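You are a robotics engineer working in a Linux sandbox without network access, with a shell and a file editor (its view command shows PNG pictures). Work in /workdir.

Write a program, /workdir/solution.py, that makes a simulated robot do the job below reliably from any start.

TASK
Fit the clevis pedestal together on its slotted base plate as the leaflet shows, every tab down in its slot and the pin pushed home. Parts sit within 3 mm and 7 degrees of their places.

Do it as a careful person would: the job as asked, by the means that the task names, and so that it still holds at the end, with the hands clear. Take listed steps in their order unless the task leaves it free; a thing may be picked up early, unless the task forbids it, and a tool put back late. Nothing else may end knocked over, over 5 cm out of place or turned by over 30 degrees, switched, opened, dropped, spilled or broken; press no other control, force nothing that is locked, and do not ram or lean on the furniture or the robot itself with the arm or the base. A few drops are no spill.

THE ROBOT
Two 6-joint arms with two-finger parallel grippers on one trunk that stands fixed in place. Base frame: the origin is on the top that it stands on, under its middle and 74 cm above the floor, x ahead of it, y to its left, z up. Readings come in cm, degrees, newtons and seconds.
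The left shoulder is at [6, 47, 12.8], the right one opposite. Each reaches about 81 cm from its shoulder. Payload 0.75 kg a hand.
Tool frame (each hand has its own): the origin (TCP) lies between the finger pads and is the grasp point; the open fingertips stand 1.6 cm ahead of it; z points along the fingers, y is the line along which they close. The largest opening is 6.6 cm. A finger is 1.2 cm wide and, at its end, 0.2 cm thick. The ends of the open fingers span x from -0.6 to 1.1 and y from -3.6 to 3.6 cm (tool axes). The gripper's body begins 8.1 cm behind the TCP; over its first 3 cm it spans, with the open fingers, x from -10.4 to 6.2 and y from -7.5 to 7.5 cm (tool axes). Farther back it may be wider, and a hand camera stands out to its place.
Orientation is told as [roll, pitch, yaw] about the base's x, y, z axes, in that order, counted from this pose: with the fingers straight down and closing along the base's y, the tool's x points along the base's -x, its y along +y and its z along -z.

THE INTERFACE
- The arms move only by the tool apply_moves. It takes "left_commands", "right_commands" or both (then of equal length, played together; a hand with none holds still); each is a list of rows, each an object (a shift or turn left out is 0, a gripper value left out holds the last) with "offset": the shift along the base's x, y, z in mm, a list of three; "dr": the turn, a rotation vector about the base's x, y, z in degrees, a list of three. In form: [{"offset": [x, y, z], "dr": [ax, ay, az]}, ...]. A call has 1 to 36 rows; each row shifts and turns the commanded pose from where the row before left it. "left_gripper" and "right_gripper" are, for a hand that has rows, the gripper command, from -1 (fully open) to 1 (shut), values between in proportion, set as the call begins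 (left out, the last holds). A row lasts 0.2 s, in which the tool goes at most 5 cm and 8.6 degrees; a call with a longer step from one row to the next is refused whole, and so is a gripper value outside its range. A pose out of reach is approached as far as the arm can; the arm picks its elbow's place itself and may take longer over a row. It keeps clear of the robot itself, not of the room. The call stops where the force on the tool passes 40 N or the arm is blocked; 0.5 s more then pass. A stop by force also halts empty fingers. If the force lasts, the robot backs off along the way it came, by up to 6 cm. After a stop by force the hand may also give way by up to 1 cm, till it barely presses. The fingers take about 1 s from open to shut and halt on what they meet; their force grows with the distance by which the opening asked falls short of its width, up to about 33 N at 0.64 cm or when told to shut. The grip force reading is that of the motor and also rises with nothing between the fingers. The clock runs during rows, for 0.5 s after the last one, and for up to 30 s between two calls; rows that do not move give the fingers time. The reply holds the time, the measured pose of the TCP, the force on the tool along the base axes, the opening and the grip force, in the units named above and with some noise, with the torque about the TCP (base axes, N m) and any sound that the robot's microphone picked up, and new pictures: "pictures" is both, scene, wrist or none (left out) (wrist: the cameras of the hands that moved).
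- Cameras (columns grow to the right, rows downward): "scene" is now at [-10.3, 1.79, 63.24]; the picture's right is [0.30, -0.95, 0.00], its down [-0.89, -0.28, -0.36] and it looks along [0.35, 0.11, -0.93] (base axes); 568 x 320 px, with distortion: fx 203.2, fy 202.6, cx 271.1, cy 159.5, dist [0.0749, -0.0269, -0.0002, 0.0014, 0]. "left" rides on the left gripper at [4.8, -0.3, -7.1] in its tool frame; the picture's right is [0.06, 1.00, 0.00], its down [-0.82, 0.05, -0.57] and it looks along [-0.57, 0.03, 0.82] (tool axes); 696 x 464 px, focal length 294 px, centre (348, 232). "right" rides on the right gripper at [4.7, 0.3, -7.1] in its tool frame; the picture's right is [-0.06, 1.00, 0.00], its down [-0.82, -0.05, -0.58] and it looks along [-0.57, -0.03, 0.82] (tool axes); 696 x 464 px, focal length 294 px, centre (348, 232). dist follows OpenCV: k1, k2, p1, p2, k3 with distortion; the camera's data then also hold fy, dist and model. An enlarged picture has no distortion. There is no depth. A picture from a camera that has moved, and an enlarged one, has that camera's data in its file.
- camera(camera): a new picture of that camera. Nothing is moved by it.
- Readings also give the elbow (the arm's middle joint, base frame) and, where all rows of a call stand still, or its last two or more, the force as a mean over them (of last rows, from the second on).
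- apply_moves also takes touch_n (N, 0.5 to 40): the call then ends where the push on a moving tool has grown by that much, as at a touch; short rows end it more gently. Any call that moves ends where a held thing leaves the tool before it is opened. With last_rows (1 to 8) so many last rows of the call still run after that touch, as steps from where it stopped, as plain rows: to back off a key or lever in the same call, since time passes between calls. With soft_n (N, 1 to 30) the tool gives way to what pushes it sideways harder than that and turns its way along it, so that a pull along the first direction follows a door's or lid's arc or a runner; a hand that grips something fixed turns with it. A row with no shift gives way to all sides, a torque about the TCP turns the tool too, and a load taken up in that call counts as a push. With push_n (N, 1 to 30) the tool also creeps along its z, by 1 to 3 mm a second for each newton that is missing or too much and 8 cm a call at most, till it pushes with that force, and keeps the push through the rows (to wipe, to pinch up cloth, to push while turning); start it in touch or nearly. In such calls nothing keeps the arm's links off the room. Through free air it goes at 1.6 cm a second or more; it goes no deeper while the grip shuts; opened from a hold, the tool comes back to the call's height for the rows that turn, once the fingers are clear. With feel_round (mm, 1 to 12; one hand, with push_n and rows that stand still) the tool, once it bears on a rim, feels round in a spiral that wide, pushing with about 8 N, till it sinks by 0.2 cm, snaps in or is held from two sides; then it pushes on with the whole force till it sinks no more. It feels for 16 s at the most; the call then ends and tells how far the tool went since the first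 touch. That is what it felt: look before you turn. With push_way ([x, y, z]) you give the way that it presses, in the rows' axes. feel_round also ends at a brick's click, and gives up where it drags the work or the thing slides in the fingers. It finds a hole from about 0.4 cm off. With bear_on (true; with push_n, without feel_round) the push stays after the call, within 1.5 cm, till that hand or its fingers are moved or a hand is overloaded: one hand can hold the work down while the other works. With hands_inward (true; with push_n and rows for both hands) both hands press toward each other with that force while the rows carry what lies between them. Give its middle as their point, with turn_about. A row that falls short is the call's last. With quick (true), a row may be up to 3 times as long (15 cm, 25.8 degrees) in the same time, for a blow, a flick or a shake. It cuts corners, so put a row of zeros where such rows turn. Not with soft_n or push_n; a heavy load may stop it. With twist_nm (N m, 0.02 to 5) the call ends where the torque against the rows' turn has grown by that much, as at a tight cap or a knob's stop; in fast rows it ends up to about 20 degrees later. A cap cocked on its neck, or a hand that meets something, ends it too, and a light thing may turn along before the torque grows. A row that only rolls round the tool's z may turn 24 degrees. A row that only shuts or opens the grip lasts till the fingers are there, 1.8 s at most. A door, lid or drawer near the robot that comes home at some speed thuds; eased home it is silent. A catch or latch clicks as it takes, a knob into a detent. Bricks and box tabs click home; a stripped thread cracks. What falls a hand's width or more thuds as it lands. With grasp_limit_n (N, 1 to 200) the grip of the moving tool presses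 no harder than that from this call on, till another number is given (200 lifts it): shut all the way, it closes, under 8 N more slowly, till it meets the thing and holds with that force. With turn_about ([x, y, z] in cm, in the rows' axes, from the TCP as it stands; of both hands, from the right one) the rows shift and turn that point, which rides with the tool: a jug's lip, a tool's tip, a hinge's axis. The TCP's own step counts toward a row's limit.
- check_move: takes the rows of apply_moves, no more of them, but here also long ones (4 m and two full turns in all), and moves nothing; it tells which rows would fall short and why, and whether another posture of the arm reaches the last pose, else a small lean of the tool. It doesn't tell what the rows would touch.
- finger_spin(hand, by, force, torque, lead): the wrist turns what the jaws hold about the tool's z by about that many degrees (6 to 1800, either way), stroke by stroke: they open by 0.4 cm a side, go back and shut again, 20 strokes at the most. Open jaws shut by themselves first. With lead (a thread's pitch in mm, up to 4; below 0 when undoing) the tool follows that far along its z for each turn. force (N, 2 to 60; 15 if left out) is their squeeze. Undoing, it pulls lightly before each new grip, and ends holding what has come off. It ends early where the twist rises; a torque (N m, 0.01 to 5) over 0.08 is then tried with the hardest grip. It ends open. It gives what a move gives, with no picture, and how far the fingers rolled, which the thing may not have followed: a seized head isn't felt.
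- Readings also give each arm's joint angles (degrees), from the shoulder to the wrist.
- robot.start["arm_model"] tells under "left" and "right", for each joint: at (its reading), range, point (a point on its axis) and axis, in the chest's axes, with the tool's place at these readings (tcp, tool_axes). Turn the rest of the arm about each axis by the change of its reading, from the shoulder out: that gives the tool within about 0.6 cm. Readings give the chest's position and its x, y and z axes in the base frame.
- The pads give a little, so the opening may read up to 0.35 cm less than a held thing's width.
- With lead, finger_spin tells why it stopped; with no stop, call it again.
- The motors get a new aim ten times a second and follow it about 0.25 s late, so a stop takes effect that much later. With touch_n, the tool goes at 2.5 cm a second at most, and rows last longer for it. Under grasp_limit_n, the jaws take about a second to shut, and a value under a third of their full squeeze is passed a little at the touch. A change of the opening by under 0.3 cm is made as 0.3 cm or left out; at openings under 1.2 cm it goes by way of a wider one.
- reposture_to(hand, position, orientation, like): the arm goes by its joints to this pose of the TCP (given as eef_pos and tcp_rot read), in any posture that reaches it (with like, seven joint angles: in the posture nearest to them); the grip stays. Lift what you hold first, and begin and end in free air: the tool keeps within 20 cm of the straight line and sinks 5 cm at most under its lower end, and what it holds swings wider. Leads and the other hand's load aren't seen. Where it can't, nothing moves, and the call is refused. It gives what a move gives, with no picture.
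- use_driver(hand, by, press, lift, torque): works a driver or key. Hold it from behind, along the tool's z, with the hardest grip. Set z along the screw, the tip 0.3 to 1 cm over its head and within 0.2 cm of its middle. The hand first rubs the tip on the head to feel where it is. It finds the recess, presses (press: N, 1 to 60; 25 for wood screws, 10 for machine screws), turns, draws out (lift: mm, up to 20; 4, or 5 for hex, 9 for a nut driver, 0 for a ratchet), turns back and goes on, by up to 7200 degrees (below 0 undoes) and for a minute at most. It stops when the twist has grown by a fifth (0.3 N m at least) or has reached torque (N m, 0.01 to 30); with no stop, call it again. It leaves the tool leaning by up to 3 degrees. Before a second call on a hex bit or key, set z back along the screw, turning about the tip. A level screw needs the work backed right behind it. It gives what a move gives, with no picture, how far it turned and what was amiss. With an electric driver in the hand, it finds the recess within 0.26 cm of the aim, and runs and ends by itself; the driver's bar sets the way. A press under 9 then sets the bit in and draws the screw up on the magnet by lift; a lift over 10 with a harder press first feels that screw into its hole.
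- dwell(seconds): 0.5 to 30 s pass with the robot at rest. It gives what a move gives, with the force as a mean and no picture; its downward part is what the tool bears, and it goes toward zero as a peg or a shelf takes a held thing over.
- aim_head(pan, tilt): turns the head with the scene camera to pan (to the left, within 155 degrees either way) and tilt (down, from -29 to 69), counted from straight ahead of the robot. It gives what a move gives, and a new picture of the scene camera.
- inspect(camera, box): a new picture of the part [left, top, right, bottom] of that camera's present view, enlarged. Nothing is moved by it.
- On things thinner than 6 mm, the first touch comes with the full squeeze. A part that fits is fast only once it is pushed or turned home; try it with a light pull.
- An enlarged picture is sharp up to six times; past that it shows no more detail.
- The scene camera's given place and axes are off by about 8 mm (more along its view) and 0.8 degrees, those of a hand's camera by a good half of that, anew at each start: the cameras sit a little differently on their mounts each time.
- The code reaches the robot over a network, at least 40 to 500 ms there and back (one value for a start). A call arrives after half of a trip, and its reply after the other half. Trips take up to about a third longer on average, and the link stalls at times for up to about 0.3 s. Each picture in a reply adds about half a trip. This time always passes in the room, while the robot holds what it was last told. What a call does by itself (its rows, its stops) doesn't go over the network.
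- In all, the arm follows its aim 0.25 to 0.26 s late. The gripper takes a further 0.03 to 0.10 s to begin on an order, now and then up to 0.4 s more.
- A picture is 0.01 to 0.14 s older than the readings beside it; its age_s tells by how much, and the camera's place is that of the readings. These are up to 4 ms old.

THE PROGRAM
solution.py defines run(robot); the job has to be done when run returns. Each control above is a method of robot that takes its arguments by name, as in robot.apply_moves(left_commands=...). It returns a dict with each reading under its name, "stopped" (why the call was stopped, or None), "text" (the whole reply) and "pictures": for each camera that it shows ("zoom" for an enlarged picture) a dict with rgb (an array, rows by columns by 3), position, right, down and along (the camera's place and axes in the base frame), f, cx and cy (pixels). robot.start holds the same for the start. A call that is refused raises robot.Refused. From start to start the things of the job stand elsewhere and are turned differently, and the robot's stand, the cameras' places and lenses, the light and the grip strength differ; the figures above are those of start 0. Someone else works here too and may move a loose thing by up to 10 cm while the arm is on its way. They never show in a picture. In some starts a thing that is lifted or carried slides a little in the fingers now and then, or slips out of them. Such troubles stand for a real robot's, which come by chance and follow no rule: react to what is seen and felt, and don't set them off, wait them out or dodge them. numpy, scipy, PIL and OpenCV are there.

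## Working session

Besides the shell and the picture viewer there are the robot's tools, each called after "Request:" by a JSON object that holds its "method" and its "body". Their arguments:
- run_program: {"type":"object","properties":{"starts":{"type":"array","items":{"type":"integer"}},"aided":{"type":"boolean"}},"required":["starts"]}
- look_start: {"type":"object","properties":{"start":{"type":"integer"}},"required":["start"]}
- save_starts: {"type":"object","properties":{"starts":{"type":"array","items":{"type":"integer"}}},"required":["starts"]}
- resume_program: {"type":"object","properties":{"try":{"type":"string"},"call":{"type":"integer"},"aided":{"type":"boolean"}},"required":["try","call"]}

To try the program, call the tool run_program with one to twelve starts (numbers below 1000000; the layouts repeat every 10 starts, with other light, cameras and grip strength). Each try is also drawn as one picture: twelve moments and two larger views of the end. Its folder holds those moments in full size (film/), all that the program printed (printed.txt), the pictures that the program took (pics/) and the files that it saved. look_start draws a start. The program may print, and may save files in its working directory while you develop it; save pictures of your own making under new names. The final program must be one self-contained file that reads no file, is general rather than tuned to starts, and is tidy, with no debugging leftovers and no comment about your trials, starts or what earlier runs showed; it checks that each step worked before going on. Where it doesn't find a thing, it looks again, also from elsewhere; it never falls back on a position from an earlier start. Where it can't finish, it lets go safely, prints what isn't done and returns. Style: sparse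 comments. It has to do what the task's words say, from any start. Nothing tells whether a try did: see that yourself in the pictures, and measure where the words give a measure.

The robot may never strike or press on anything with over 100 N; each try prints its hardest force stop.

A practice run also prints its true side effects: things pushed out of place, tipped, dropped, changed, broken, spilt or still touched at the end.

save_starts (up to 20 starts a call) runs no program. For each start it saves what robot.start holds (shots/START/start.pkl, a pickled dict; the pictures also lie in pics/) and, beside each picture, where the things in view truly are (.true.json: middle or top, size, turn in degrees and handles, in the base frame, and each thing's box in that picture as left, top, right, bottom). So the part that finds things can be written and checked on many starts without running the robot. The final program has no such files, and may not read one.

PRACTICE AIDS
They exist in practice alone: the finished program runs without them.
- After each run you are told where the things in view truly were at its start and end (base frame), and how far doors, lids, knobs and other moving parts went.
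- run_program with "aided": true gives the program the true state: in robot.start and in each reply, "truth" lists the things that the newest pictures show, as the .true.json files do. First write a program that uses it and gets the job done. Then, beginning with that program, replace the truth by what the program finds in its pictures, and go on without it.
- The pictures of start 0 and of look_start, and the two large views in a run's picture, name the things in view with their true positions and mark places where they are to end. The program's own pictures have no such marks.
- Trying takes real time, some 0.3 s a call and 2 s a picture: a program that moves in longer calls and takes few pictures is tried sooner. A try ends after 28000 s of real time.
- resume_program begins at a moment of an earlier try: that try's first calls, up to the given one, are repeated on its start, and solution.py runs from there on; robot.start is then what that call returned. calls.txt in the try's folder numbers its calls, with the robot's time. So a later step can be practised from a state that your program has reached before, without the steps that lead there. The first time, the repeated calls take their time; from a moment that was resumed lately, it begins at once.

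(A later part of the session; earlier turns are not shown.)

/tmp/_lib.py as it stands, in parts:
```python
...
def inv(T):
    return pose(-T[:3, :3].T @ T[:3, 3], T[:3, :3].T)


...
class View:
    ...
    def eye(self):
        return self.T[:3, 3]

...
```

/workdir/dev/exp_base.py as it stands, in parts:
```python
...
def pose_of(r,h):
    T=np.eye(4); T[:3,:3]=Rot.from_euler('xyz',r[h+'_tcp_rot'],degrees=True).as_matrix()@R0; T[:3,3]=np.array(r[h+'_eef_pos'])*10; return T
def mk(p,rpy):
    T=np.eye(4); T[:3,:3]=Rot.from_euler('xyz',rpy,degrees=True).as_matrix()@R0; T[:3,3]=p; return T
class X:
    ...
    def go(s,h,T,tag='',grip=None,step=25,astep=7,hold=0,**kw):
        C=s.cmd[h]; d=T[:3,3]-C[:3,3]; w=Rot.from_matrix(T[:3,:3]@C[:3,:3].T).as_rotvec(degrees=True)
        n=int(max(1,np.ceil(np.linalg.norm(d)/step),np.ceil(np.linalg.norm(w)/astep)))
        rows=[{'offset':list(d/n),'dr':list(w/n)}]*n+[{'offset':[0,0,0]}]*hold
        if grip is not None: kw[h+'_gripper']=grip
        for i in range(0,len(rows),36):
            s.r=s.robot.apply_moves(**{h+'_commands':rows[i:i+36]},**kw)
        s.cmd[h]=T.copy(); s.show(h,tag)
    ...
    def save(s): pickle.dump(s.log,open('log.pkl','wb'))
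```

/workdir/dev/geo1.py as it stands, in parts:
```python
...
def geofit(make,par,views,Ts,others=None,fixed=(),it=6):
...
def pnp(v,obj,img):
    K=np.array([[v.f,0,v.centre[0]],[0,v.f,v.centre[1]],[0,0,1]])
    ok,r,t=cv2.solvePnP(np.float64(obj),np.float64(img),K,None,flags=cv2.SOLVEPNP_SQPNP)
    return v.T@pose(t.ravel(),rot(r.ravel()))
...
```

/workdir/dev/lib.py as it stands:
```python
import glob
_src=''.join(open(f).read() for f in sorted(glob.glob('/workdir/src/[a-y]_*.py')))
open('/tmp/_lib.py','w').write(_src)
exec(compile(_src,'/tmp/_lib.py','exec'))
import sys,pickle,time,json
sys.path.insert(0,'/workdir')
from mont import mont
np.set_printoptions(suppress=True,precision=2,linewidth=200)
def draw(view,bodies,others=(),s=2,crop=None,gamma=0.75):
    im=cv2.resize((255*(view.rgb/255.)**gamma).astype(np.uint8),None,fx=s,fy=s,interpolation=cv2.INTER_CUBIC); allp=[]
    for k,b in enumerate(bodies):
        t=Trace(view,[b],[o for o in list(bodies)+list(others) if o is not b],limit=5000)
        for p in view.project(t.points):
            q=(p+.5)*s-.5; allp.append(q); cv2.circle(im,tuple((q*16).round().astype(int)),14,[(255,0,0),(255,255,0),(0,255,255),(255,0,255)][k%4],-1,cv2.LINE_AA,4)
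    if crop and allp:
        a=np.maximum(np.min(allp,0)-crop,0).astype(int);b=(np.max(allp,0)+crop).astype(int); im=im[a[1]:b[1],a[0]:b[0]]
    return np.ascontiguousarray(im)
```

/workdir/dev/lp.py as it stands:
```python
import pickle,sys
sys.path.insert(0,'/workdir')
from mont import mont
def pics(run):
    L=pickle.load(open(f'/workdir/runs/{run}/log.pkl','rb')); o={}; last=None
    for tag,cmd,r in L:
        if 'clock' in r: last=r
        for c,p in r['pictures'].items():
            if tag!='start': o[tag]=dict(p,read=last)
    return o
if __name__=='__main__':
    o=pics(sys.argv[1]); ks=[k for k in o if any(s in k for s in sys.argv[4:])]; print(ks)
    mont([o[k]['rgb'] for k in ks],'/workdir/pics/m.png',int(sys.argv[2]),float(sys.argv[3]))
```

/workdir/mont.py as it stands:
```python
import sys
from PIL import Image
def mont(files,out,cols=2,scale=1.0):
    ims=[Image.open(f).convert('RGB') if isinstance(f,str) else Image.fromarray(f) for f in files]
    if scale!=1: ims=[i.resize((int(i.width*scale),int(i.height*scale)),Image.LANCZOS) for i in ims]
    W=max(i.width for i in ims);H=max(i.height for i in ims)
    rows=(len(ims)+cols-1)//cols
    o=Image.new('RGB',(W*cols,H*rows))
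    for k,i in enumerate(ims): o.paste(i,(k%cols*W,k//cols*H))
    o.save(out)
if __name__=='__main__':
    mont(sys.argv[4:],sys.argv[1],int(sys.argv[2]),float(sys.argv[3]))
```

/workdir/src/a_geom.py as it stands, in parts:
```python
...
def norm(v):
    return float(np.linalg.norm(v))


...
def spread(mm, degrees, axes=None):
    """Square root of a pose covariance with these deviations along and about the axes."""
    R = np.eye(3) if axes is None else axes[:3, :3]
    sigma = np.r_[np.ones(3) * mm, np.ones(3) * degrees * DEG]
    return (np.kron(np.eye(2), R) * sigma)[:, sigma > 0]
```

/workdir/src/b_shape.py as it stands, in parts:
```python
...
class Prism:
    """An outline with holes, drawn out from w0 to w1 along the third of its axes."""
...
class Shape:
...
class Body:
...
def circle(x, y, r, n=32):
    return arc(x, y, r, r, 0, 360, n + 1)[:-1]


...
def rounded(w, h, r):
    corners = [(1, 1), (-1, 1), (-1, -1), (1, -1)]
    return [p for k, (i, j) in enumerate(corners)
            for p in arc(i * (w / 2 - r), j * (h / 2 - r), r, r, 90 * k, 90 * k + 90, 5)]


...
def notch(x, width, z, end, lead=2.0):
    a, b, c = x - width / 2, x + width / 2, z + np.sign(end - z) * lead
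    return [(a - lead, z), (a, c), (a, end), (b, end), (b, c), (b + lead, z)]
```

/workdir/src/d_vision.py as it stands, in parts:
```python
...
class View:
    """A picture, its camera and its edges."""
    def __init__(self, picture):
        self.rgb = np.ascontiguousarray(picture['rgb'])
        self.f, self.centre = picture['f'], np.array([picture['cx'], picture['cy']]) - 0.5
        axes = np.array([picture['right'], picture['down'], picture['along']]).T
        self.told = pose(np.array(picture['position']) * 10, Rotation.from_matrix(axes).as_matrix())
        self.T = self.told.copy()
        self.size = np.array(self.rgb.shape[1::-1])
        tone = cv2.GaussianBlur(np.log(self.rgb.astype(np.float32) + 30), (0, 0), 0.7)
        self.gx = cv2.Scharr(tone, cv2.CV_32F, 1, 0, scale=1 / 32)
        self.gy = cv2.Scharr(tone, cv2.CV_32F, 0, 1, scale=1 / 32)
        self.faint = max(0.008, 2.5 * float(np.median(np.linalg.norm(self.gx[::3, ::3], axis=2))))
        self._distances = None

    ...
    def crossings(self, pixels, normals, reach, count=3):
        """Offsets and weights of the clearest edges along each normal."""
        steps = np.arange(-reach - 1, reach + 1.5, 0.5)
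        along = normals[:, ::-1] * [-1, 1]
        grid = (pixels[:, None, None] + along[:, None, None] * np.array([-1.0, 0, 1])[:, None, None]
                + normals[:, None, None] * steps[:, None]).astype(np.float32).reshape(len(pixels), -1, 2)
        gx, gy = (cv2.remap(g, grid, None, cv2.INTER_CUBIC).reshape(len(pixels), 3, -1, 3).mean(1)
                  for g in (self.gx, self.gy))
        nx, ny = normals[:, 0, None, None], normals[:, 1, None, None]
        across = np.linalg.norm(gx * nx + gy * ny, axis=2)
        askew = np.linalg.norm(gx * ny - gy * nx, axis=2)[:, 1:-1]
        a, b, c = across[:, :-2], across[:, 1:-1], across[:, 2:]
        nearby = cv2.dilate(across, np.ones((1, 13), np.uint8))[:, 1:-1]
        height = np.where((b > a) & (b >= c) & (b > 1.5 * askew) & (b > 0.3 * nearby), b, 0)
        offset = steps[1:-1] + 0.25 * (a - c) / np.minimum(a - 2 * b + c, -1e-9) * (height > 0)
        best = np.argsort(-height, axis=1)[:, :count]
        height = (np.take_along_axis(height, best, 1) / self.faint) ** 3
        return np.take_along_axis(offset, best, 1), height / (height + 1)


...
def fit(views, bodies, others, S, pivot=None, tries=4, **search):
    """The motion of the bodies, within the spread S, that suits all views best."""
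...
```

View /workdir/pics/m.png

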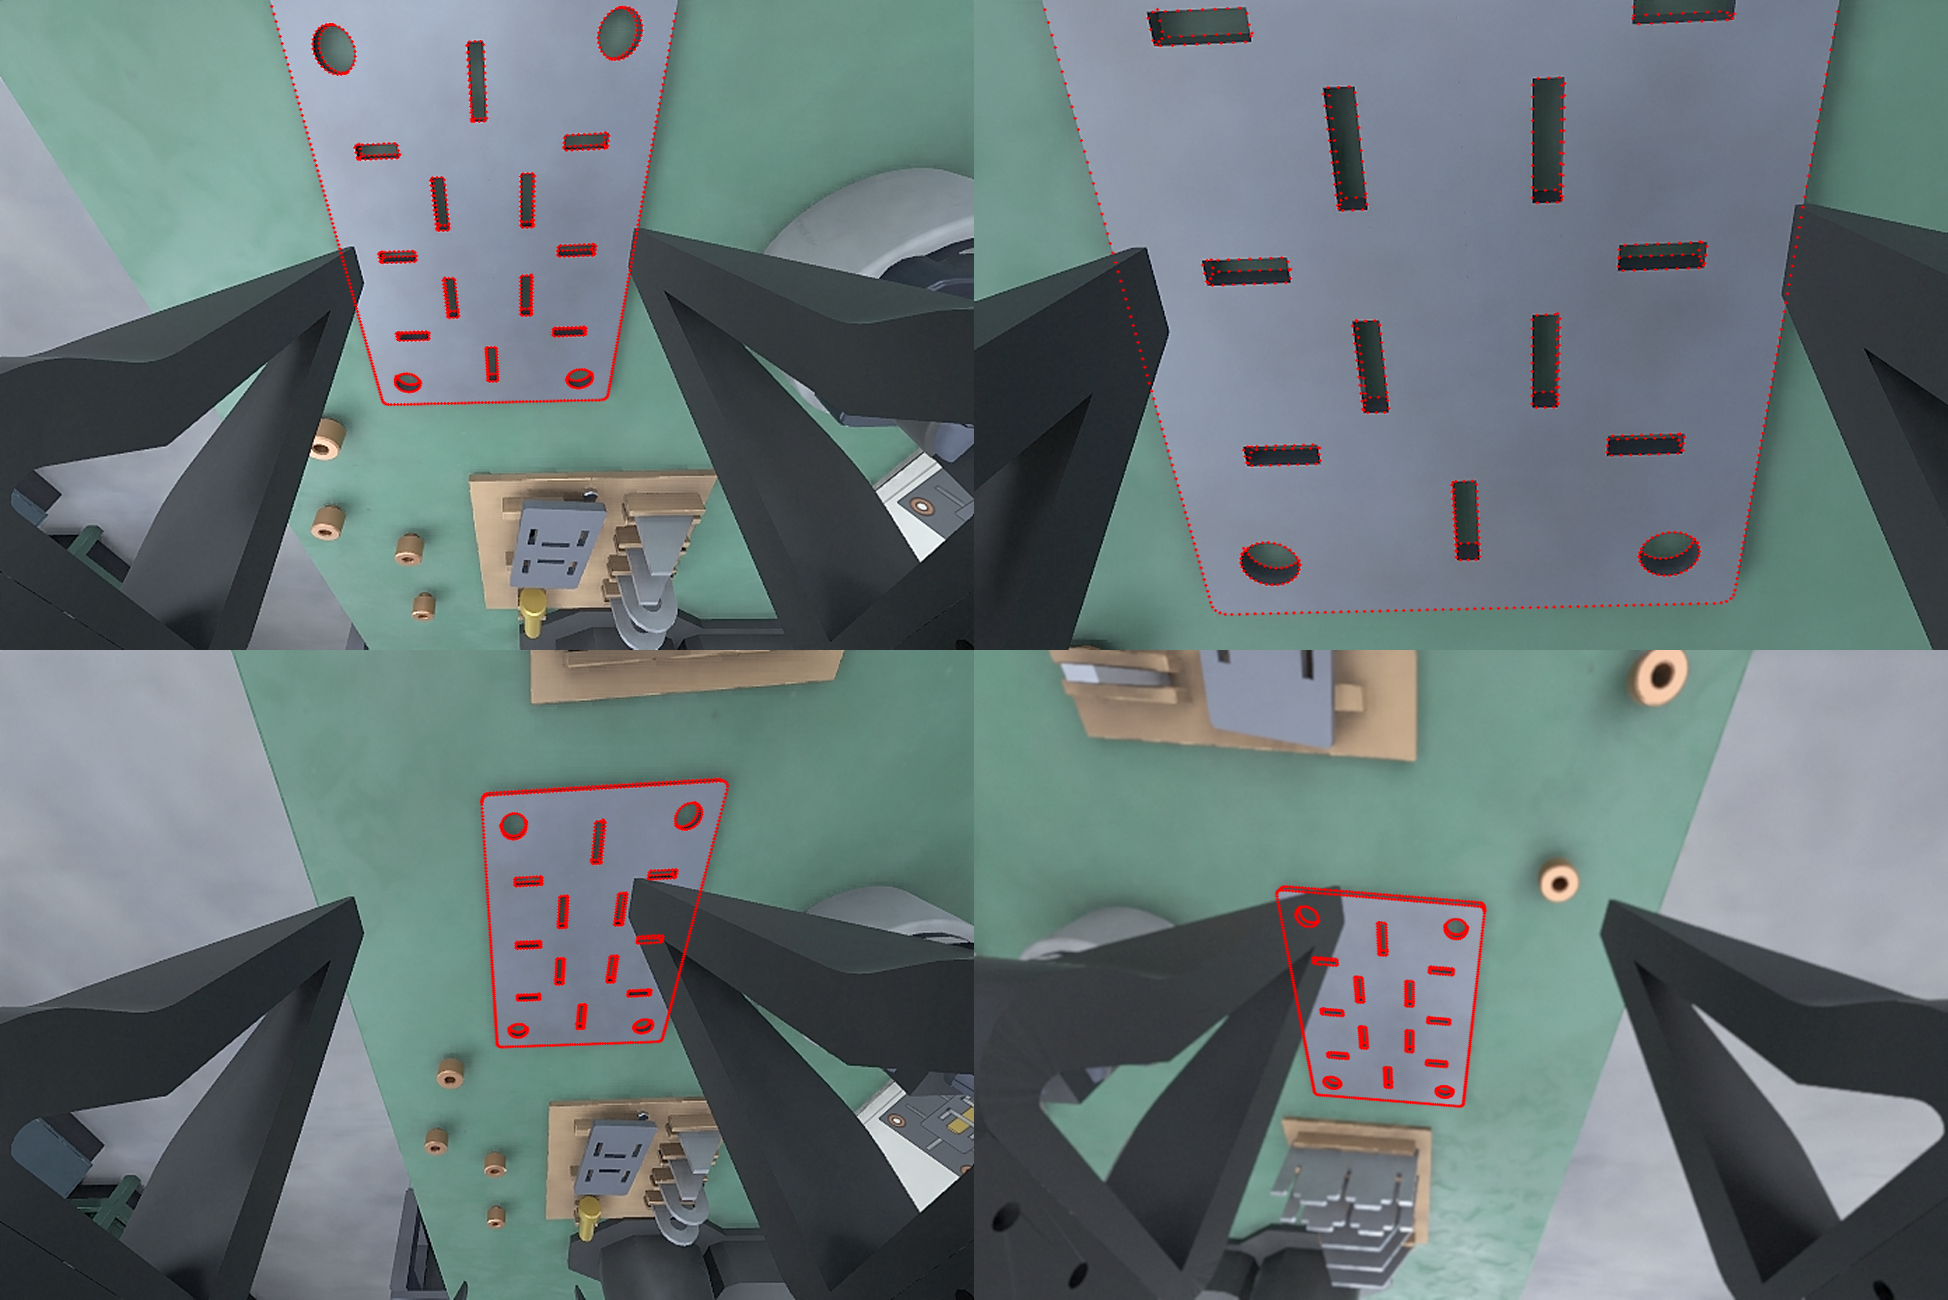

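```bash
cd /workdir/src; python3 - <<'E'
s=open('d_vision.py').read()
s=s.replace('''        tone = cv2.GaussianBlur(np.log(self.rgb.astype(np.float32) + 30), (0, 0), 0.7)
''','''        tone = cv2.GaussianBlur(self.rgb.astype(np.float32), (0, 0), 0.7)
''')
s=s.replace('''        self.faint = max(0.008, 2.5 * float(np.median(np.linalg.norm(self.gx[::3, ::3], axis=2))))
''','''        light = cv2.blur(cv2.cvtColor(tone, cv2.COLOR_RGB2GRAY), (5, 5)) + 60
        grain = np.median(np.linalg.norm(self.gx[::3, ::3], axis=2) / light[::3, ::3])
        self.faint = light * np.float32(max(0.007, 2.5 * grain))
''')
s=s.replace('''        height = (np.take_along_axis(height, best, 1) / self.faint) ** 3
''','''        u, v = pixels.clip(0, self.size - 1).astype(int).T
        height = (np.take_along_axis(height, best, 1) / self.faint[v, u, None]) ** 3
''')
open('d_vision.py','w').write(s)
E
cd ../dev; python3 geo1.py | tail -1; cat > geo2.py <<'E'
from geo1 import *
o=pics('006_start8')
def mklong(p):
    H=p['H']
    bot=[(-60,0)]+tab(-p['tx'],p['tw'],0,-p['td'],p['ch'])+tab(p['tx'],p['tw'],0,-p['td'],p['ch'])+[(60,0)]
    n=lambda x:notch(x,p['nw'],H,p['nz'],p['lead'])
    top=[(-60,H)]+n(-p['nx'])+tab(-p['ux'],p['uw'],H,p['ud'],p['uc'])+n(0)+tab(p['ux'],p['uw'],H,p['ud'],p['uc'])+n(p['nx'])+[(60,H)]
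    return Shape(Prism([bot+top[::-1]],-p['t']/2,p['t']/2,UPRIGHT,1.0))
def mkcross(p):
    n=lambda x:notch(x,p['nw'],0,p['nz'],p['lead']); t=lambda x:tab(x,p['tw'],0,-p['td'],p['ch'])
    return Shape(Prism([[(-55,0)]+t(-p['tx'])+n(-p['nx'])+n(p['nx'])+t(p['tx'])+[(55,0),(55,p['toe']),(p['top'],p['H']),(-p['top'],p['H']),(-55,p['toe'])]],-p['t']/2,p['t']/2,UPRIGHT,1.0))
def mkgus(p):
    return Shape(Prism([[(-20,0)]+tab(p['tx'],p['tw'],0,-p['td'],p['ch'])+[(20,0),(20,p['toe']),(p['top'],p['H']),(-20,p['H'])]],-p['t']/2,p['t']/2,UPRIGHT,1.0))
def mklug(p):
    return Shape(Prism([[(-22,0)]+tab(0,p['tw'],0,-p['td'],p['ch'])+[(22,0)]+arc(0,p['az'],p['ax'],p['ar'],0,180,17),circle(0,p['hz'],p['hr'])],-p['t']/2,p['t']/2,UPRIGHT,1.0))
def mktop(p):
    L=[rounded(120,p['W'],p['r'])]+[box(i*p['lx'],j*p['ly'],p['ll'],p['lw']) for i in(-1,1) for j in(-1,1)]+[box(i*p['cx'],0,p['cw'],p['cl']) for i in(-1,1)]
    return Shape(Prism(L,-p['t'],0,step=1.0))
ims=[]
def job(make,par,items,fixed=()):
    vs=[];Ts=[];oth=[]
    for name,init in items:
        v=View(o[name]); T=init(v); B=Body(make(par),T)
        f=fit([v],[B],[],spread(2,2),crowd=3000,rounds=7,tries=8); print(name,round(f.share,2),end='; '); vs.append(v);Ts.append(f.move@T)
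    par,sh=geofit(make,par,vs,Ts,fixed=fixed,it=9)
    for v,T in zip(vs,Ts):
        im=draw(v,[Body(sh,T)],s=3,crop=15); k=min(1,480/im.shape[1],360/im.shape[0]); ims.append(draw(v,[Body(sh,T)],s=3*k,crop=15))
    return vs,Ts
from exp_base import pose_of
def other(name0,name1,h,init):
    def f(v):
        return pose_of(o[name1]['read'],h)@inv(pose_of(o[name0]['read'],h))@init(View(o[name0]))
    return f
if __name__=='__main__':
    i0=lambda v:pnp(v,[(-60,2.5,0),(60,2.5,0),(60,2.5,50),(-60,2.5,50)],[(156,156),(504,183),(506,337),(130,308)])
    job(mklong,dict(H=50.1,tx=23,tw=22.1,td=5.4,ch=1.2,nw=5.6,nz=25,lead=2,nx=45,ux=23,uw=22.1,ud=5.4,uc=1.2,t=5.05),[('long_side0',i0),('long_side35',other('long_side0','long_side35','right',i0)),
      ('cross_side0',lambda v:pnp(v,[(-60,2.5,0),(60,2.5,0),(60,2.5,50),(-60,2.5,50)],[(301,56),(531,75),(533,168),(291,149)]))])
    i0=lambda v:pnp(v,[(-55,2.5,0),(55,2.5,0),(28,2.5,50),(-28,2.5,50),(15.2,2.5,25),(-15.2,2.5,25)],[(168,158),(485,183),(401,330),(228,316),(366,249),(276,242)])
    job(mkcross,dict(H=50.1,tx=40,tw=16.1,td=5.4,ch=1.2,nw=5.6,nz=25,lead=2,nx=18,toe=8.2,top=28.1,t=5.05),[('cross_side0',i0),('cross_side35',other('cross_side0','cross_side35','right',i0))])
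    i0=lambda v:pnp(v,[(-20,2.5,0),(20,2.5,0),(20,2.5,8),(-12.8,2.5,-5.5),(8.8,2.5,-5.5),(-20,2.5,20)],[(362,171.5),(478,169.5),(479,195),(382,155.5),(444,154.5),(362.5,231)])
    job(mkgus,dict(H=44.1,tx=-2,tw=24.1,td=5.4,ch=1.2,toe=8.2,top=-12.1,t=5.05),[('gusset_side0',i0),('gusset_side35',other('gusset_side0','gusset_side35','left',i0))],fixed=('H',))
    i0=lambda v:pnp(v,[(-22,3,0),(22,3,0),(-8.8,3,-5.5),(8.8,3,-5.5),(-8.5,3,26),(8.5,3,26)],[(336,145),(460,145.5),(373,130),(423,130),(373,219),(422,219)])
    job(mklug,dict(tw=20.1,td=5.4,ch=1.2,az=26,ax=20.8,ar=20.8,hz=26,hr=8.5,t=6.05),[('lug_side0',i0),('lug_side35',other('lug_side0','lug_side35','left',i0))])
    k=1878/1540/0.9
    f=lambda P,c:[((x-c*513.3)*k,(y-2052)*k) for x,y in P]
    job(mktop,dict(W=56,r=3,lx=23,ly=18,ll=22.6,lw=5.6,cx=13,cw=6.6,cl=20.6,t=6.1),[('top_side-55',lambda v:pnp(v,[(-60,28,0),(60,28,0),(60,-28,0),(-60,-28,0)],f([(1118,2092),(1318,2136),(1320,2225),(1103,2200)],2))),('top_side-90',lambda v:pnp(v,[(-60,28,0),(60,28,0),(60,-28,0),(-60,-28,0)],f([(184,2055),(294,2138),(301,2226),(167,2180)],0)))])
    mont(ims,'../pics/m.png',4)
E
python3 geo2.py
```

```text
rms 0.29 W=129.99(0.06) r=3.58(0.18) lx=22.98(0.02) ly=18.03(0.01) ll=22.40(0.04) lw=5.48(0.02) cx=44.95(0.02) cy=39.98(0.03) cw=5.33(0.02) cl=16.50(0.04) gx=65.94(0.05) gl=24.36(0.09) gw=5.56(0.04) hx=77.90(0.03) hy=47.95(0.03) hr=7.11(0.01) t=5.86(0.04)
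long_side0 0.67; long_side35 0.68; cross_side0 0.76; rms 0.38 H=50.34(0.03) tx=23.00(0.02) tw=21.96(0.05) td=5.53(0.03) ch=1.24(0.06) nw=5.65(0.02) nz=24.60(0.03) lead=2.15(0.03) nx=44.95(0.01) ux=23.21(0.03) uw=21.60(0.06) ud=5.44(0.02) uc=1.52(0.05) t=5.14(0.04)
cross_side0 0.75; cross_side35 0.79; rms 0.34 H=50.42(0.04) tx=40.02(0.04) tw=15.97(0.06) td=5.52(0.03) ch=1.23(0.07) nw=5.68(0.03) nz=25.41(0.05) lead=1.74(0.06) nx=17.98(0.02) toe=7.95(0.07) top=27.88(0.04) t=4.96(0.04)
gusset_side0 0.45; gusset_side35 0.59; rms 0.32 tx=-1.95(0.05) tw=24.03(0.09) td=5.45(0.05) ch=1.16(0.09) toe=8.30(0.07) top=-8.25(0.08) t=5.63(0.08)
lug_side0 0.7; lug_side35 0.37; rms 0.42 tw=20.04(0.13) td=5.34(0.04) ch=1.17(0.11) az=24.67(0.20) ax=20.64(0.07) ar=22.14(0.23) hz=25.98(0.08) hr=8.61(0.03) t=6.23(0.12)
top_side-55 0.85; top_side-90 0.9; rms 0.25 W=56.08(0.05) r=3.24(0.10) lx=22.97(0.03) ly=17.99(0.02) ll=22.53(0.06) lw=5.47(0.03) cx=12.98(0.02) cw=6.34(0.04) cl=20.49(0.07) t=6.09(0.03)
```

View /workdir/pics/m.png

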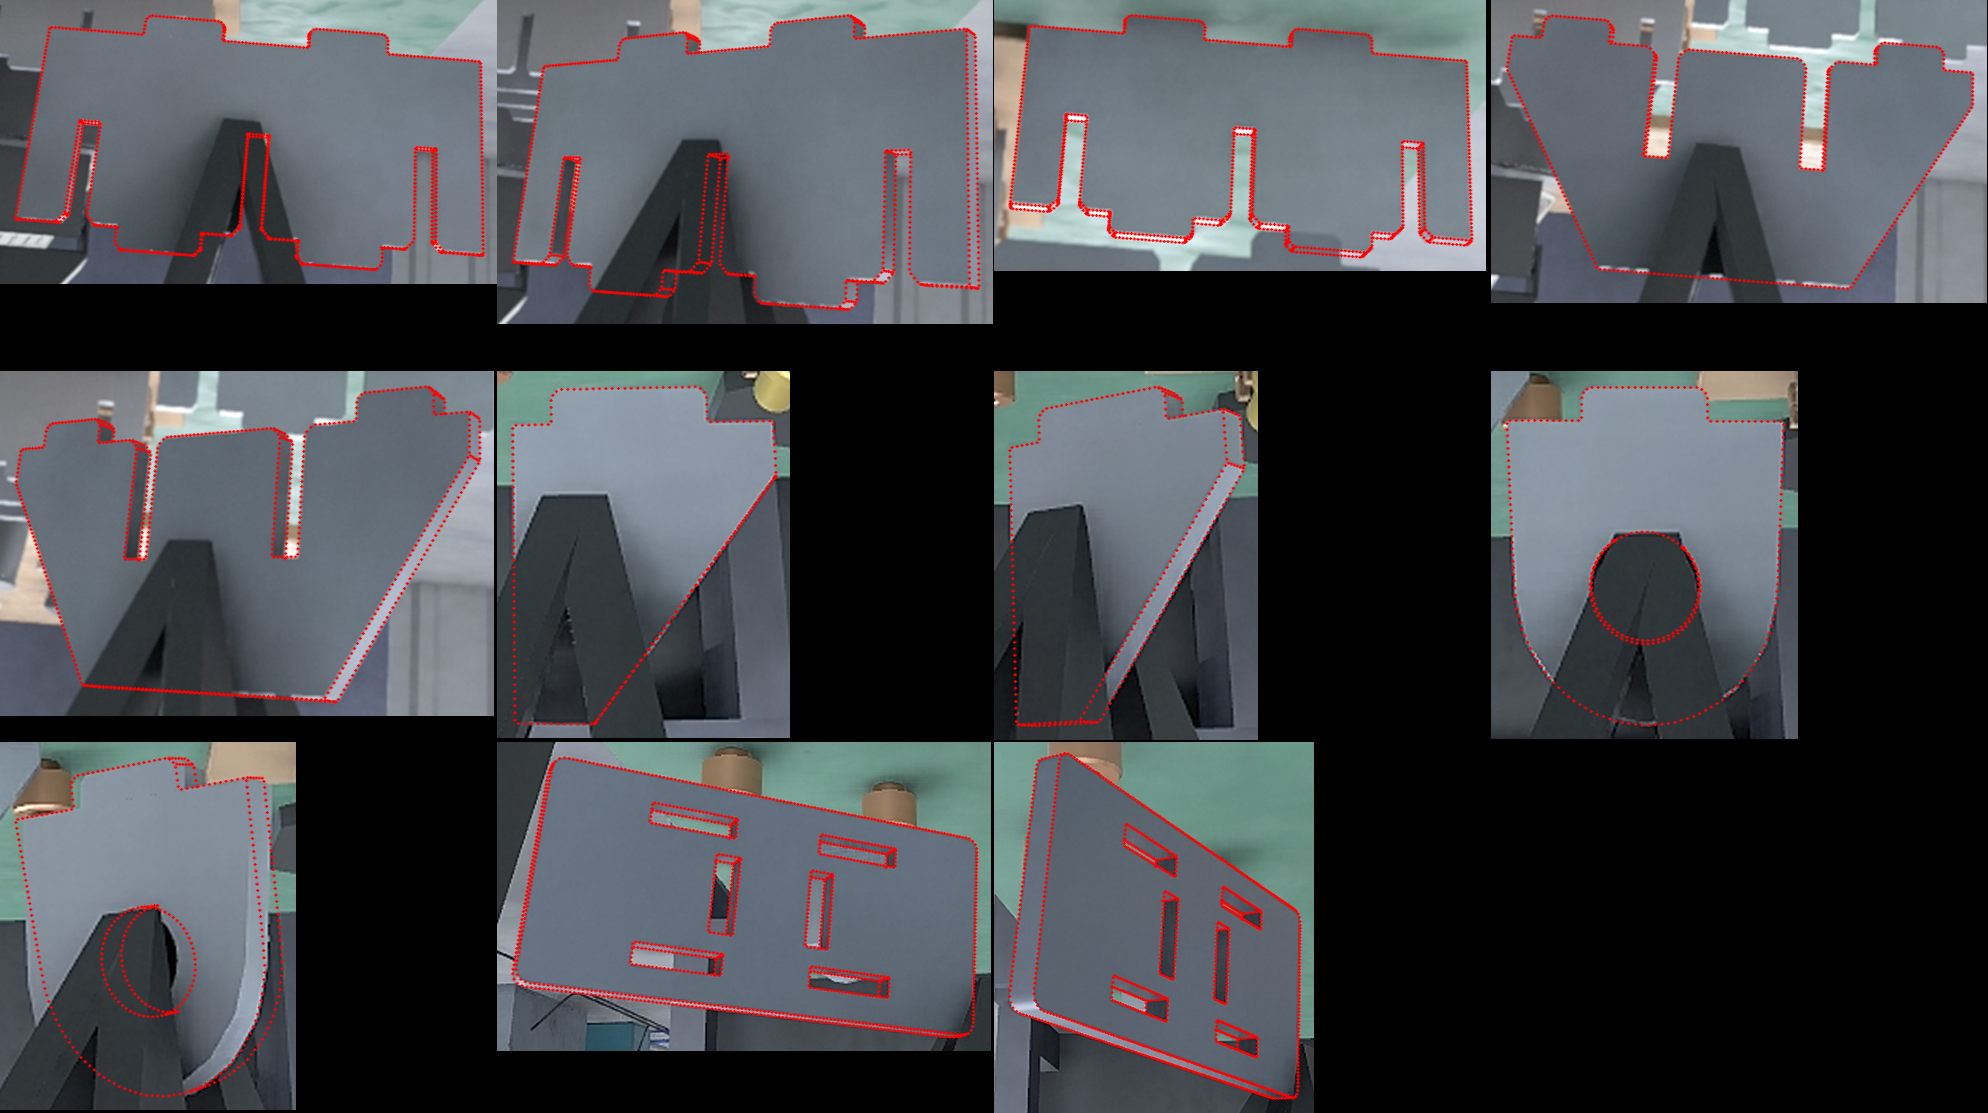

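```bash
cd /workdir
cat dev/exp_base.py dev/kin.py - > solution.py <<'E'
def run(robot):
    np.set_printoptions(suppress=True)
    x=X(robot); L,R='left','right'
    tr=robot.start['truth']; print(tr if not isinstance(tr,list) else tr[0])
    th=tr['things'] if isinstance(tr,dict) and 'things' in tr else tr
    if isinstance(th,dict): th=th['scene']
    if isinstance(th,dict): th=th['things']
    get=lambda n:[np.array(t['centre'])*10 for t in th if t['name']==n]
    b=get('slotted base plate')[0]; rx=get('long web')[0][0]
    def zoom(cam,tag,p,size):
        pic=robot.start['pictures'][cam] if cam!='scene' else sc
        A=np.array([pic['right'],pic['down'],pic['along']]).T; C=np.eye(4);C[:3,:3]=A;C[:3,3]=np.array(pic['position'])*10
        if cam!='scene': C=pose_of(x.r,cam)@np.linalg.inv(pose_of(robot.start,cam))@C
        q=C[:3,:3].T@(np.array(p)-C[:3,3]); u=q[0]/q[2]*pic['f']+pic['cx'];v=q[1]/q[2]*pic['f']+pic['cy']
        H,W=pic['rgb'].shape[:2]; w=min(size/q[2]*pic['f']/2,W/2); h=w*H/W; u=np.clip(u,w,W-w);v=np.clip(v,h,H-h)
        x.pic(cam,tag,[int(u-w),int(v-h),int(u+w),int(v+h)])
    x.go(R,mk([330,-400,200],[0,0,0]),'away',step=40)
    x.r=robot.aim_head(pan=0,tilt=69); sc=x.r['pictures']['scene']
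    zoom('scene','s_all',[180,0,0],1000); zoom('scene','s_base',b,320); zoom('scene','s_r',[rx,-270,20],320); zoom('scene','s_l',[rx-30,250,10],320)
    for h,s in ((R,-1),(L,1)):
        P=[([b[0],b[1]+s*60,150],-s*90),([b[0],b[1]+s*40,100],-s*90),([b[0],b[1]+s*40,60],-s*90),([b[0]+10,b[1]+s*40,60],-s*90),([b[0],b[1]+s*40,60],-s*90),([b[0],b[1]+s*40,75],-s*90),([b[0],b[1]-s*30,90],-s*90),([b[0],b[1]+s*40,90],-s*125),([b[0],b[1]+s*20,90],-s*45),([b[0]-10,b[1],90],0),([b[0]-10,b[1],90],s*30),([b[0]+80,b[1]+s*120,110],-s*110),([rx,s*190,120],-s*90),([rx,s*300,140],-s*90)]
        for k,(p,yw) in enumerate(P):
            x.go(h,mk(p,[0,0,yw]),'cal',step=40,astep=8); x.pic(h,f'cal_{h}_{k:02d}')
        if h==R:
            for k,(p,yw) in enumerate([([rx-30,-270,140],0),([rx,-180,100],0),([rx,-360,100],0),([rx-20,-270,110],45)]):
                x.go(h,mk(p,[0,0,yw]),'rack',step=40,astep=8); x.pic(h,f'rackR_{k}')
            x.go(R,mk([300,-250,150],[0,0,0]),'away',step=40)
        else:
            for k,(p,yw) in enumerate([([rx-60,250,140],0),([rx-80,177,90],0),([rx-80,313,90],0),([rx-30,230,90],45),([rx+10,230,70],-90),([rx+10,320,70],-90),([rx+20,330,80],-135)]):
                x.go(h,mk(p,[0,0,yw]),'rack',step=40,astep=8); x.pic(h,f'rackL_{k}')
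                if k in(2,3,5): zoom(h,f'pin_{k}',[rx+10,340,22],130)
                if k in(4,5,6): zoom(h,f'lugs_{k}',[rx-80,240 if k>4 else 200,30],130)
    bs=min(get('threaded boss'),key=lambda p:p[1])
    x.go(L,mk([bs[0],bs[1]+20,90],[0,0,-90]),'boss',step=40); zoom(L,'boss_0',bs,70)
    x.go(R,mk([bs[0],bs[1]-70,50],[35,0,0])@np.linalg.inv(mk([0,0,0],[0,0,0]))@mk([0,0,0],[0,0,90]),'boss',step=40); zoom(R,'boss_1',bs,60)
    x.go(R,mk([250,-60,150],[35,0,0])@np.linalg.inv(mk([0,0,0],[0,0,0]))@mk([0,0,0],[0,0,90]),'obs')
    for yw in (-90,-45,0,45):
        x.go(L,mk([250,100,90],[0,0,yw]),'f',step=40,astep=8); zoom(R,f'hand_{yw}',[250,100,150],300)
    x.save()
E
```

```text
(no output)
```

Request:
{"method": "run_program", "body": {"starts": [4,6], "aided": true}}

```text
start 4: the program ran to its end; ended at 90 s after 104 calls; force stops 0; side effects: none; picture: runs/007_start4/film.png
truly, at the start (base frame, cm): slotted base plate middle [18.1, -0.6, 0.3], turned 84.0 degrees; long web middle [14.0, -18.0, 3.7], turned -180.0 degrees; end gusset middle [6.0, 17.7, 3.1], turned 180.0 degrees; clevis lug middle [6.0, 26.8, 3.2], turned -180.0 degrees; long web middle [14.0, -22.5, 3.7], turned -180.0 degrees; end gusset middle [6.0, 22.2, 3.1], turned 180.0 degrees; clevis lug middle [6.0, 31.3, 3.2], turned -180.0 degrees; cross web middle [14.0, -27.0, 3.4], turned -180.0 degrees; cross web middle [14.0, -31.5, 3.4], turned -180.0 degrees; cross web middle [14.0, -36.0, 3.4], turned -180.0 degrees; threaded boss middle [29.7, 12.1, 1.0], turned 87.0 degrees; threaded boss middle [30.8, 22.3, 1.0], turned 58.0 degrees; threaded boss middle [24.1, 21.7, 1.0], turned 127.0 degrees; threaded boss middle [25.2, 29.2, 1.0], turned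 76.0 degrees; top plate middle [15.0, 21.5, 2.1], turned 90.0 degrees; clevis pin middle [15.0, 34.0, 2.2], turned 90.0 degrees
truly, at the end (base frame, cm): slotted base plate middle [18.1, -0.6, 0.3], turned 84.0 degrees; long web middle [14.0, -18.0, 3.7], turned -180.0 degrees; end gusset middle [6.0, 17.7, 3.1], turned 180.0 degrees; clevis lug middle [6.0, 26.8, 3.2], turned -180.0 degrees; long web middle [14.0, -22.5, 3.7], turned -180.0 degrees; end gusset middle [6.0, 22.2, 3.1], turned 180.0 degrees; clevis lug middle [6.0, 31.3, 3.2], turned -180.0 degrees; cross web middle [14.0, -27.0, 3.4], turned -180.0 degrees; cross web middle [14.0, -31.5, 3.4], turned -180.0 degrees; cross web middle [14.0, -36.0, 3.4], turned -180.0 degrees; threaded boss middle [29.7, 12.1, 1.0], turned 87.0 degrees; threaded boss middle [30.8, 22.3, 1.0], turned 58.0 degrees; threaded boss middle [24.1, 21.7, 1.0], turned 127.0 degrees; threaded boss middle [25.2, 29.2, 1.0], turned 76.0 degrees; top plate middle [15.0, 21.5, 2.1], turned 90.0 degrees; clevis pin middle [15.0, 34.0, 2.2], turned 90.0 degrees
 [181.  14.  90.] meas [181.4  19.   87.1] err [ 0.4  5.  -2.9] [ 0.4 -0.1 -0.5] F [0.2, 2.3, 1.1] 6.6 None
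cal left 51.7 cmd [171.  -6.  90.] meas [171.6  -0.2  87.1] err [ 0.6  5.8 -2.9] [ 1.1 -0.5 -0.4] F [-0.6, 3.6, 0.1] 6.6 None
cal left 53.2 cmd [171.  -6.  90.] meas [171.6  -0.6  87.1] err [ 0.6  5.4 -2.9] [ 1.8 -0.5 -0.4] F [0.1, 3.5, -0.2] 6.6 None
cal left 57.5 cmd [261. 114. 110.] meas [260.  115.  103.9] err [-1.   1.  -6.1] [0.5 1.1 0. ] F [1.6, -4.5, -0.1] 6.6 None
cal left 58.9 cmd [140. 190. 120.] meas [141.3 191.  119.7] err [ 1.3  1.  -0.3] [ 0.   0.6 -0.5] F [1.3, -2.8, -0.4] 6.6 None
cal left 60.2 cmd [140. 300. 140.] meas [140.2 300.8 143.2] err [0.2 0.8 3.2] [-0.6  0.4 -0. ] F [0.1, -1.5, 2.1] 6.6 None
rack left 63.3 cmd [ 80. 250. 140.] meas [ 81.6 256.2 139.6] err [ 1.6  6.2 -0.4] [ 1.1 -0.9 -0.5] F [-0.4, 2.7, -1.8] 6.6 None
rack left 64.5 cmd [ 60. 177.  90.] meas [ 61.3 184.4  90.4] err [1.3 7.4 0.4] [ 1.1 -0.9 -0.4] F [0.3, 1.8, -0.5] 6.6 None
rack left 66.0 cmd [ 60. 313.  90.] meas [ 60.6 313.5  93.5] err [0.6 0.5 3.5] [ 0.4 -0.9 -0.3] F [0.1, -2.2, 0.4] 6.6 None
rack left 68.0 cmd [110. 230.  90.] meas [107.3 236.7  90.2] err [-2.7  6.7  0.2] [ 1.8 -0.7 -1. ] F [-0.3, 2.4, -0.8] 6.6 None
rack left 72.2 cmd [150. 230.  70.] meas [149.3 233.2  72.3] err [-0.7  3.2  2.3] [-0.5  0.3  0.1] F [-0.4, 0.4, 0.9] 6.6 None
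rack left 73.5 cmd [150. 320.  70.] meas [149.4 320.9  72.8] err [-0.6  0.9  2.8] [-0.5  0.4  0.1] F [0.6, -2.8, 1.2] 6.6 None
rack left 75.6 cmd [160. 330.  80.] meas [156.8 335.8  79.3] err [-3.2  5.8 -0.7] [0.6 1.6 0.1] F [-0.7, -0.3, -2.3] 6.6 None
boss left 77.8 cmd [297. 141.  90.] meas [296.4 148.5  87.9] err [-0.6  7.5 -2.1] [-0.2  0.9 -0.4] F [-1.7, 1.9, 0.2] 6.6 None
boss right 81.4 cmd [297.  51.  50.] meas [339.1  20.6  50.5] err [ 42.1 -30.4   0.5] [ 0.4  1.  -5.9] F [0.4, -27.8, 5.1] 6.6 None
obs right 83.5 cmd [250. -60. 150.] meas [249.5 -60.2 144. ] err [-0.5 -0.2 -6. ] [-0.2  0.6  0.5] F [2.4, 2.6, 0.6] 6.6 None
f left 84.5 cmd [250. 100.  90.] meas [248.7 106.2  88. ] err [-1.3  6.2 -2. ] [ 0.   0.8 -0.5] F [-1.9, 2.6, -0.1] 6.6 None
f left 86.5 cmd [250. 100.  90.] meas [250.2 105.5  87.9] err [ 0.2  5.5 -2.1] [ 0.2 -0.1 -0.4] F [-1.6, 1.6, 0.6] 6.6 None
f left 88.3 cmd [250. 100.  90.] meas [250.1 106.6  87.8] err [ 0.1  6.6 -2.2] [ 0.9 -0.5 -0.4] F [-1.8, 2.2, 0.1] 6.6 None
f left 90.2 cmd [250. 100.  90.] meas [250.6 106.2  87.9] err [ 0.6  6.2 -2.1] [ 1.8 -0.2 -0.5] F [-1.4, 3.1, 0.4] 6.6 None

start 6: the program ran to its end; ended at 93 s after 104 calls; force stops 0; side effects: none; picture: runs/007_start6/film.png
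truly, at the start (base frame, cm): slotted base plate middle [16.2, -2.0, 0.3], turned 96.0 degrees; long web middle [19.0, -18.0, 3.7], turned -180.0 degrees; end gusset middle [11.0, 17.7, 3.1], turned 180.0 degrees; clevis lug middle [11.0, 26.8, 3.2], turned -180.0 degrees; long web middle [19.0, -22.5, 3.7], turned -180.0 degrees; end gusset middle [11.0, 22.2, 3.1], turned 180.0 degrees; clevis lug middle [11.0, 31.3, 3.2], turned -180.0 degrees; cross web middle [19.0, -27.0, 3.4], turned -180.0 degrees; cross web middle [19.0, -31.5, 3.4], turned -180.0 degrees; cross web middle [19.0, -36.0, 3.4], turned -180.0 degrees; threaded boss middle [29.0, 12.3, 1.0], turned 107.0 degrees; threaded boss middle [29.8, 18.7, 1.0], turned 68.0 degrees; threaded boss middle [28.1, 26.9, 1.0], turned 76.0 degrees; threaded boss middle [25.1, 41.1, 1.0], turned 122.0 degrees; top plate middle [20.0, 21.5, 2.1], turned 90.0 degrees; clevis pin middle [20.0, 34.0, 2.2], turned 90.0 degrees
truly, at the end (base frame, cm): slotted base plate middle [16.2, -2.0, 0.3], turned 96.0 degrees; long web middle [19.0, -18.0, 3.7], turned -180.0 degrees; end gusset middle [11.0, 17.7, 3.1], turned 180.0 degrees; clevis lug middle [11.0, 26.8, 3.2], turned -180.0 degrees; long web middle [19.0, -22.5, 3.7], turned -180.0 degrees; end gusset middle [11.0, 22.2, 3.1], turned 180.0 degrees; clevis lug middle [11.0, 31.3, 3.2], turned -180.0 degrees; cross web middle [19.0, -27.0, 3.4], turned -180.0 degrees; cross web middle [19.0, -31.5, 3.4], turned -180.0 degrees; cross web middle [19.0, -36.0, 3.4], turned -180.0 degrees; threaded boss middle [29.0, 12.3, 1.0], turned 107.0 degrees; threaded boss middle [29.8, 18.7, 1.0], turned 68.0 degrees; threaded boss middle [28.1, 26.9, 1.0],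 turned 76.0 degrees; threaded boss middle [25.1, 41.1, 1.0], turned 122.0 degrees; top plate middle [20.0, 21.5, 2.1], turned 90.0 degrees; clevis pin middle [20.0, 34.0, 2.2], turned 90.0 degrees
6   6.3  85.2] err [ 0.6  6.3 -4.8] [ 0.4  0.1 -0.2] F [-1.5, 4.3, -0.4] 6.59 None
cal left 53.9 cmd [152. -20.  90.] meas [153.3 -13.9  83.5] err [ 1.3  6.1 -6.5] [ 1.1 -0.6 -0.4] F [-0.4, 3.9, 1.0] 6.59 None
cal left 55.4 cmd [152. -20.  90.] meas [153.  -14.4  83.6] err [ 1.   5.6 -6.4] [ 1.5 -0.8 -0.1] F [0.2, 2.1, 0.1] 6.59 None
cal left 59.9 cmd [242. 100. 110.] meas [239.7 101.4 101.6] err [-2.3  1.4 -8.4] [1.1 1.1 0. ] F [1.4, -3.9, -0.9] 6.59 None
cal left 61.2 cmd [190. 190. 120.] meas [192.8 192.9 115.4] err [ 2.8  2.9 -4.6] [ 0.3  1.  -0.1] F [2.3, -2.8, 0.3] 6.59 None
cal left 62.5 cmd [190. 300. 140.] meas [190.  300.  138.8] err [ 0.   0.  -1.2] [-0.1  0.8  0.1] F [0.8, -1.5, -0.1] 6.59 None
rack left 65.6 cmd [130. 250. 140.] meas [129.  256.4 137.7] err [-1.   6.4 -2.3] [ 0.6 -0.5 -0.5] F [-0.3, 1.9, 0.0] 6.59 None
rack left 66.9 cmd [110. 177.  90.] meas [110.6 185.3  87.2] err [ 0.6  8.3 -2.8] [ 0.8 -0.6 -0.1] F [0.5, 2.4, -0.5] 6.59 None
rack left 68.4 cmd [110. 313.  90.] meas [108.6 313.6  90.9] err [-1.4  0.6  0.9] [ 0.2 -0.8  0. ] F [0.1, -2.1, 0.7] 6.59 None
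rack left 70.4 cmd [160. 230.  90.] meas [155.6 236.8  88.7] err [-4.4  6.8 -1.3] [ 1.3 -0.4 -1. ] F [-1.0, 1.5, 0.0] 6.59 None
rack left 74.8 cmd [200. 230.  70.] meas [196.1 236.1  68.3] err [-3.9  6.1 -1.7] [0.3 0.7 0. ] F [-1.2, 1.8, 0.2] 6.59 None
rack left 76.2 cmd [200. 320.  70.] meas [199.3 319.2  68.7] err [-0.7 -0.8 -1.3] [-0.1  0.6 -0.2] F [1.9, -2.1, 0.1] 6.59 None
rack left 78.3 cmd [210. 330.  80.] meas [205.7 334.1  75.9] err [-4.3  4.1 -4.1] [0.8 1.8 0.2] F [-0.3, -0.4, -2.2] 6.59 None
boss left 80.5 cmd [290. 143.  90.] meas [289.4 150.6  86.2] err [-0.6  7.6 -3.8] [ 0.   1.1 -0.5] F [-0.8, 2.5, -0.1] 6.59 None
boss right 84.0 cmd [290.  53.  50.] meas [330.2  22.7  55.4] err [ 40.2 -30.3   5.4] [-0.4  1.9 -5.1] F [-0.2, -28.9, 4.6] 6.59 None
obs right 86.0 cmd [250. -60. 150.] meas [247.5 -59.8 150.1] err [-2.5  0.2  0.1] [-0.6  1.6  1.4] F [1.3, 2.9, -0.1] 6.59 None
f left 87.0 cmd [250. 100.  90.] meas [250.2 106.9  86.5] err [ 0.2  6.9 -3.5] [ 0.3  0.9 -0.4] F [-0.1, 2.0, 0.1] 6.59 None
f left 88.9 cmd [250. 100.  90.] meas [251.  105.5  86.1] err [ 1.   5.5 -3.9] [ 0.1  0.4 -0.4] F [0.1, -0.2, 0.5] 6.59 None
f left 90.8 cmd [250. 100.  90.] meas [250.3 105.7  86.3] err [ 0.3  5.7 -3.7] [ 0.7 -0.3 -0.3] F [-1.1, 1.3, 0.9] 6.59 None
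f left 92.8 cmd [250. 100.  90.] meas [249.1 106.8  85.7] err [-0.9  6.8 -4.3] [ 1.3 -0.4 -0.5] F [-1.5, 2.5, -0.7] 6.59 None
```

```bash
cd /workdir; ls -la --time-style=full-iso runs/00[78]*/{log.pkl,solution.py}; head -c 400 runs/007*/printed.txt; grep stopped runs/00[78]*/printed.txt; python3 dev/lp.py 007_start4 3 0.85 pin_ lugs_ boss_ hand_
```

```text
-rw-r--r-- 1 agent agent 54435396 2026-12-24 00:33:15.730823620 +0000 runs/007_start4/log.pkl
-rw-r--r-- 1 agent agent     6136 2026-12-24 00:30:47.373825617 +0000 runs/007_start4/solution.py
-rw-r--r-- 1 agent agent 54435576 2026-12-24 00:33:20.982823384 +0000 runs/007_start6/log.pkl
-rw-r--r-- 1 agent agent     6136 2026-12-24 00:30:51.801331759 +0000 runs/007_start6/solution.py
==> runs/007_start4/printed.txt <==
{'name': 'slotted base plate', 'centre': [18.1, -0.6, 0.3], 'size': [19.0, 13.0, 0.6], 'yaw': 84.0, 'tilt': 0, 'foot_top_z': [0.0, 0.6]}
away right 1.2 cmd [ 330. -400.  200.] meas [ 333.  -402.   201.2] err [ 3.  -2.   1.2] [-0.1  0.1  0.1] F [2.9, -0.6, 1.4] 6.6 None
cal right 5.8 cmd [181. -66. 150.] meas [182.  -71.3 148.5] err [ 1.  -5.3 -1.5] [ 0.   0.1 -0.5] F [-1.1, -3.7, -1.7] 6.6 None
ca
==> runs/007_start6/printed.txt <==
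{'name': 'slotted base plate', 'centre': [16.2, -2.0, 0.3], 'size': [19.0, 13.0, 0.6], 'yaw': 96.0, 'tilt': 0, 'foot_top_z': [0.0, 0.6]}
away right 2.8 cmd [ 330. -400.  200.] meas [ 328.1 -398.9  206.6] err [-1.9  1.1  6.6] [ 0.7  0.5 -0.2] F [2.2, 0.5, 1.2] 6.59 None
cal right 7.4 cmd [162. -80. 150.] meas [162.6 -85.9 156.1] err [ 0.6 -5.9  6.1] [-0.5  1.9 -0.7] F [-1.0, -3.5, 0.2] 6.59 None
ca['pin_2', 'pin_3', 'lugs_4', 'pin_5', 'lugs_5', 'lugs_6', 'boss_0', 'boss_1', 'hand_-90', 'hand_-45', 'hand_0', 'hand_45']
```

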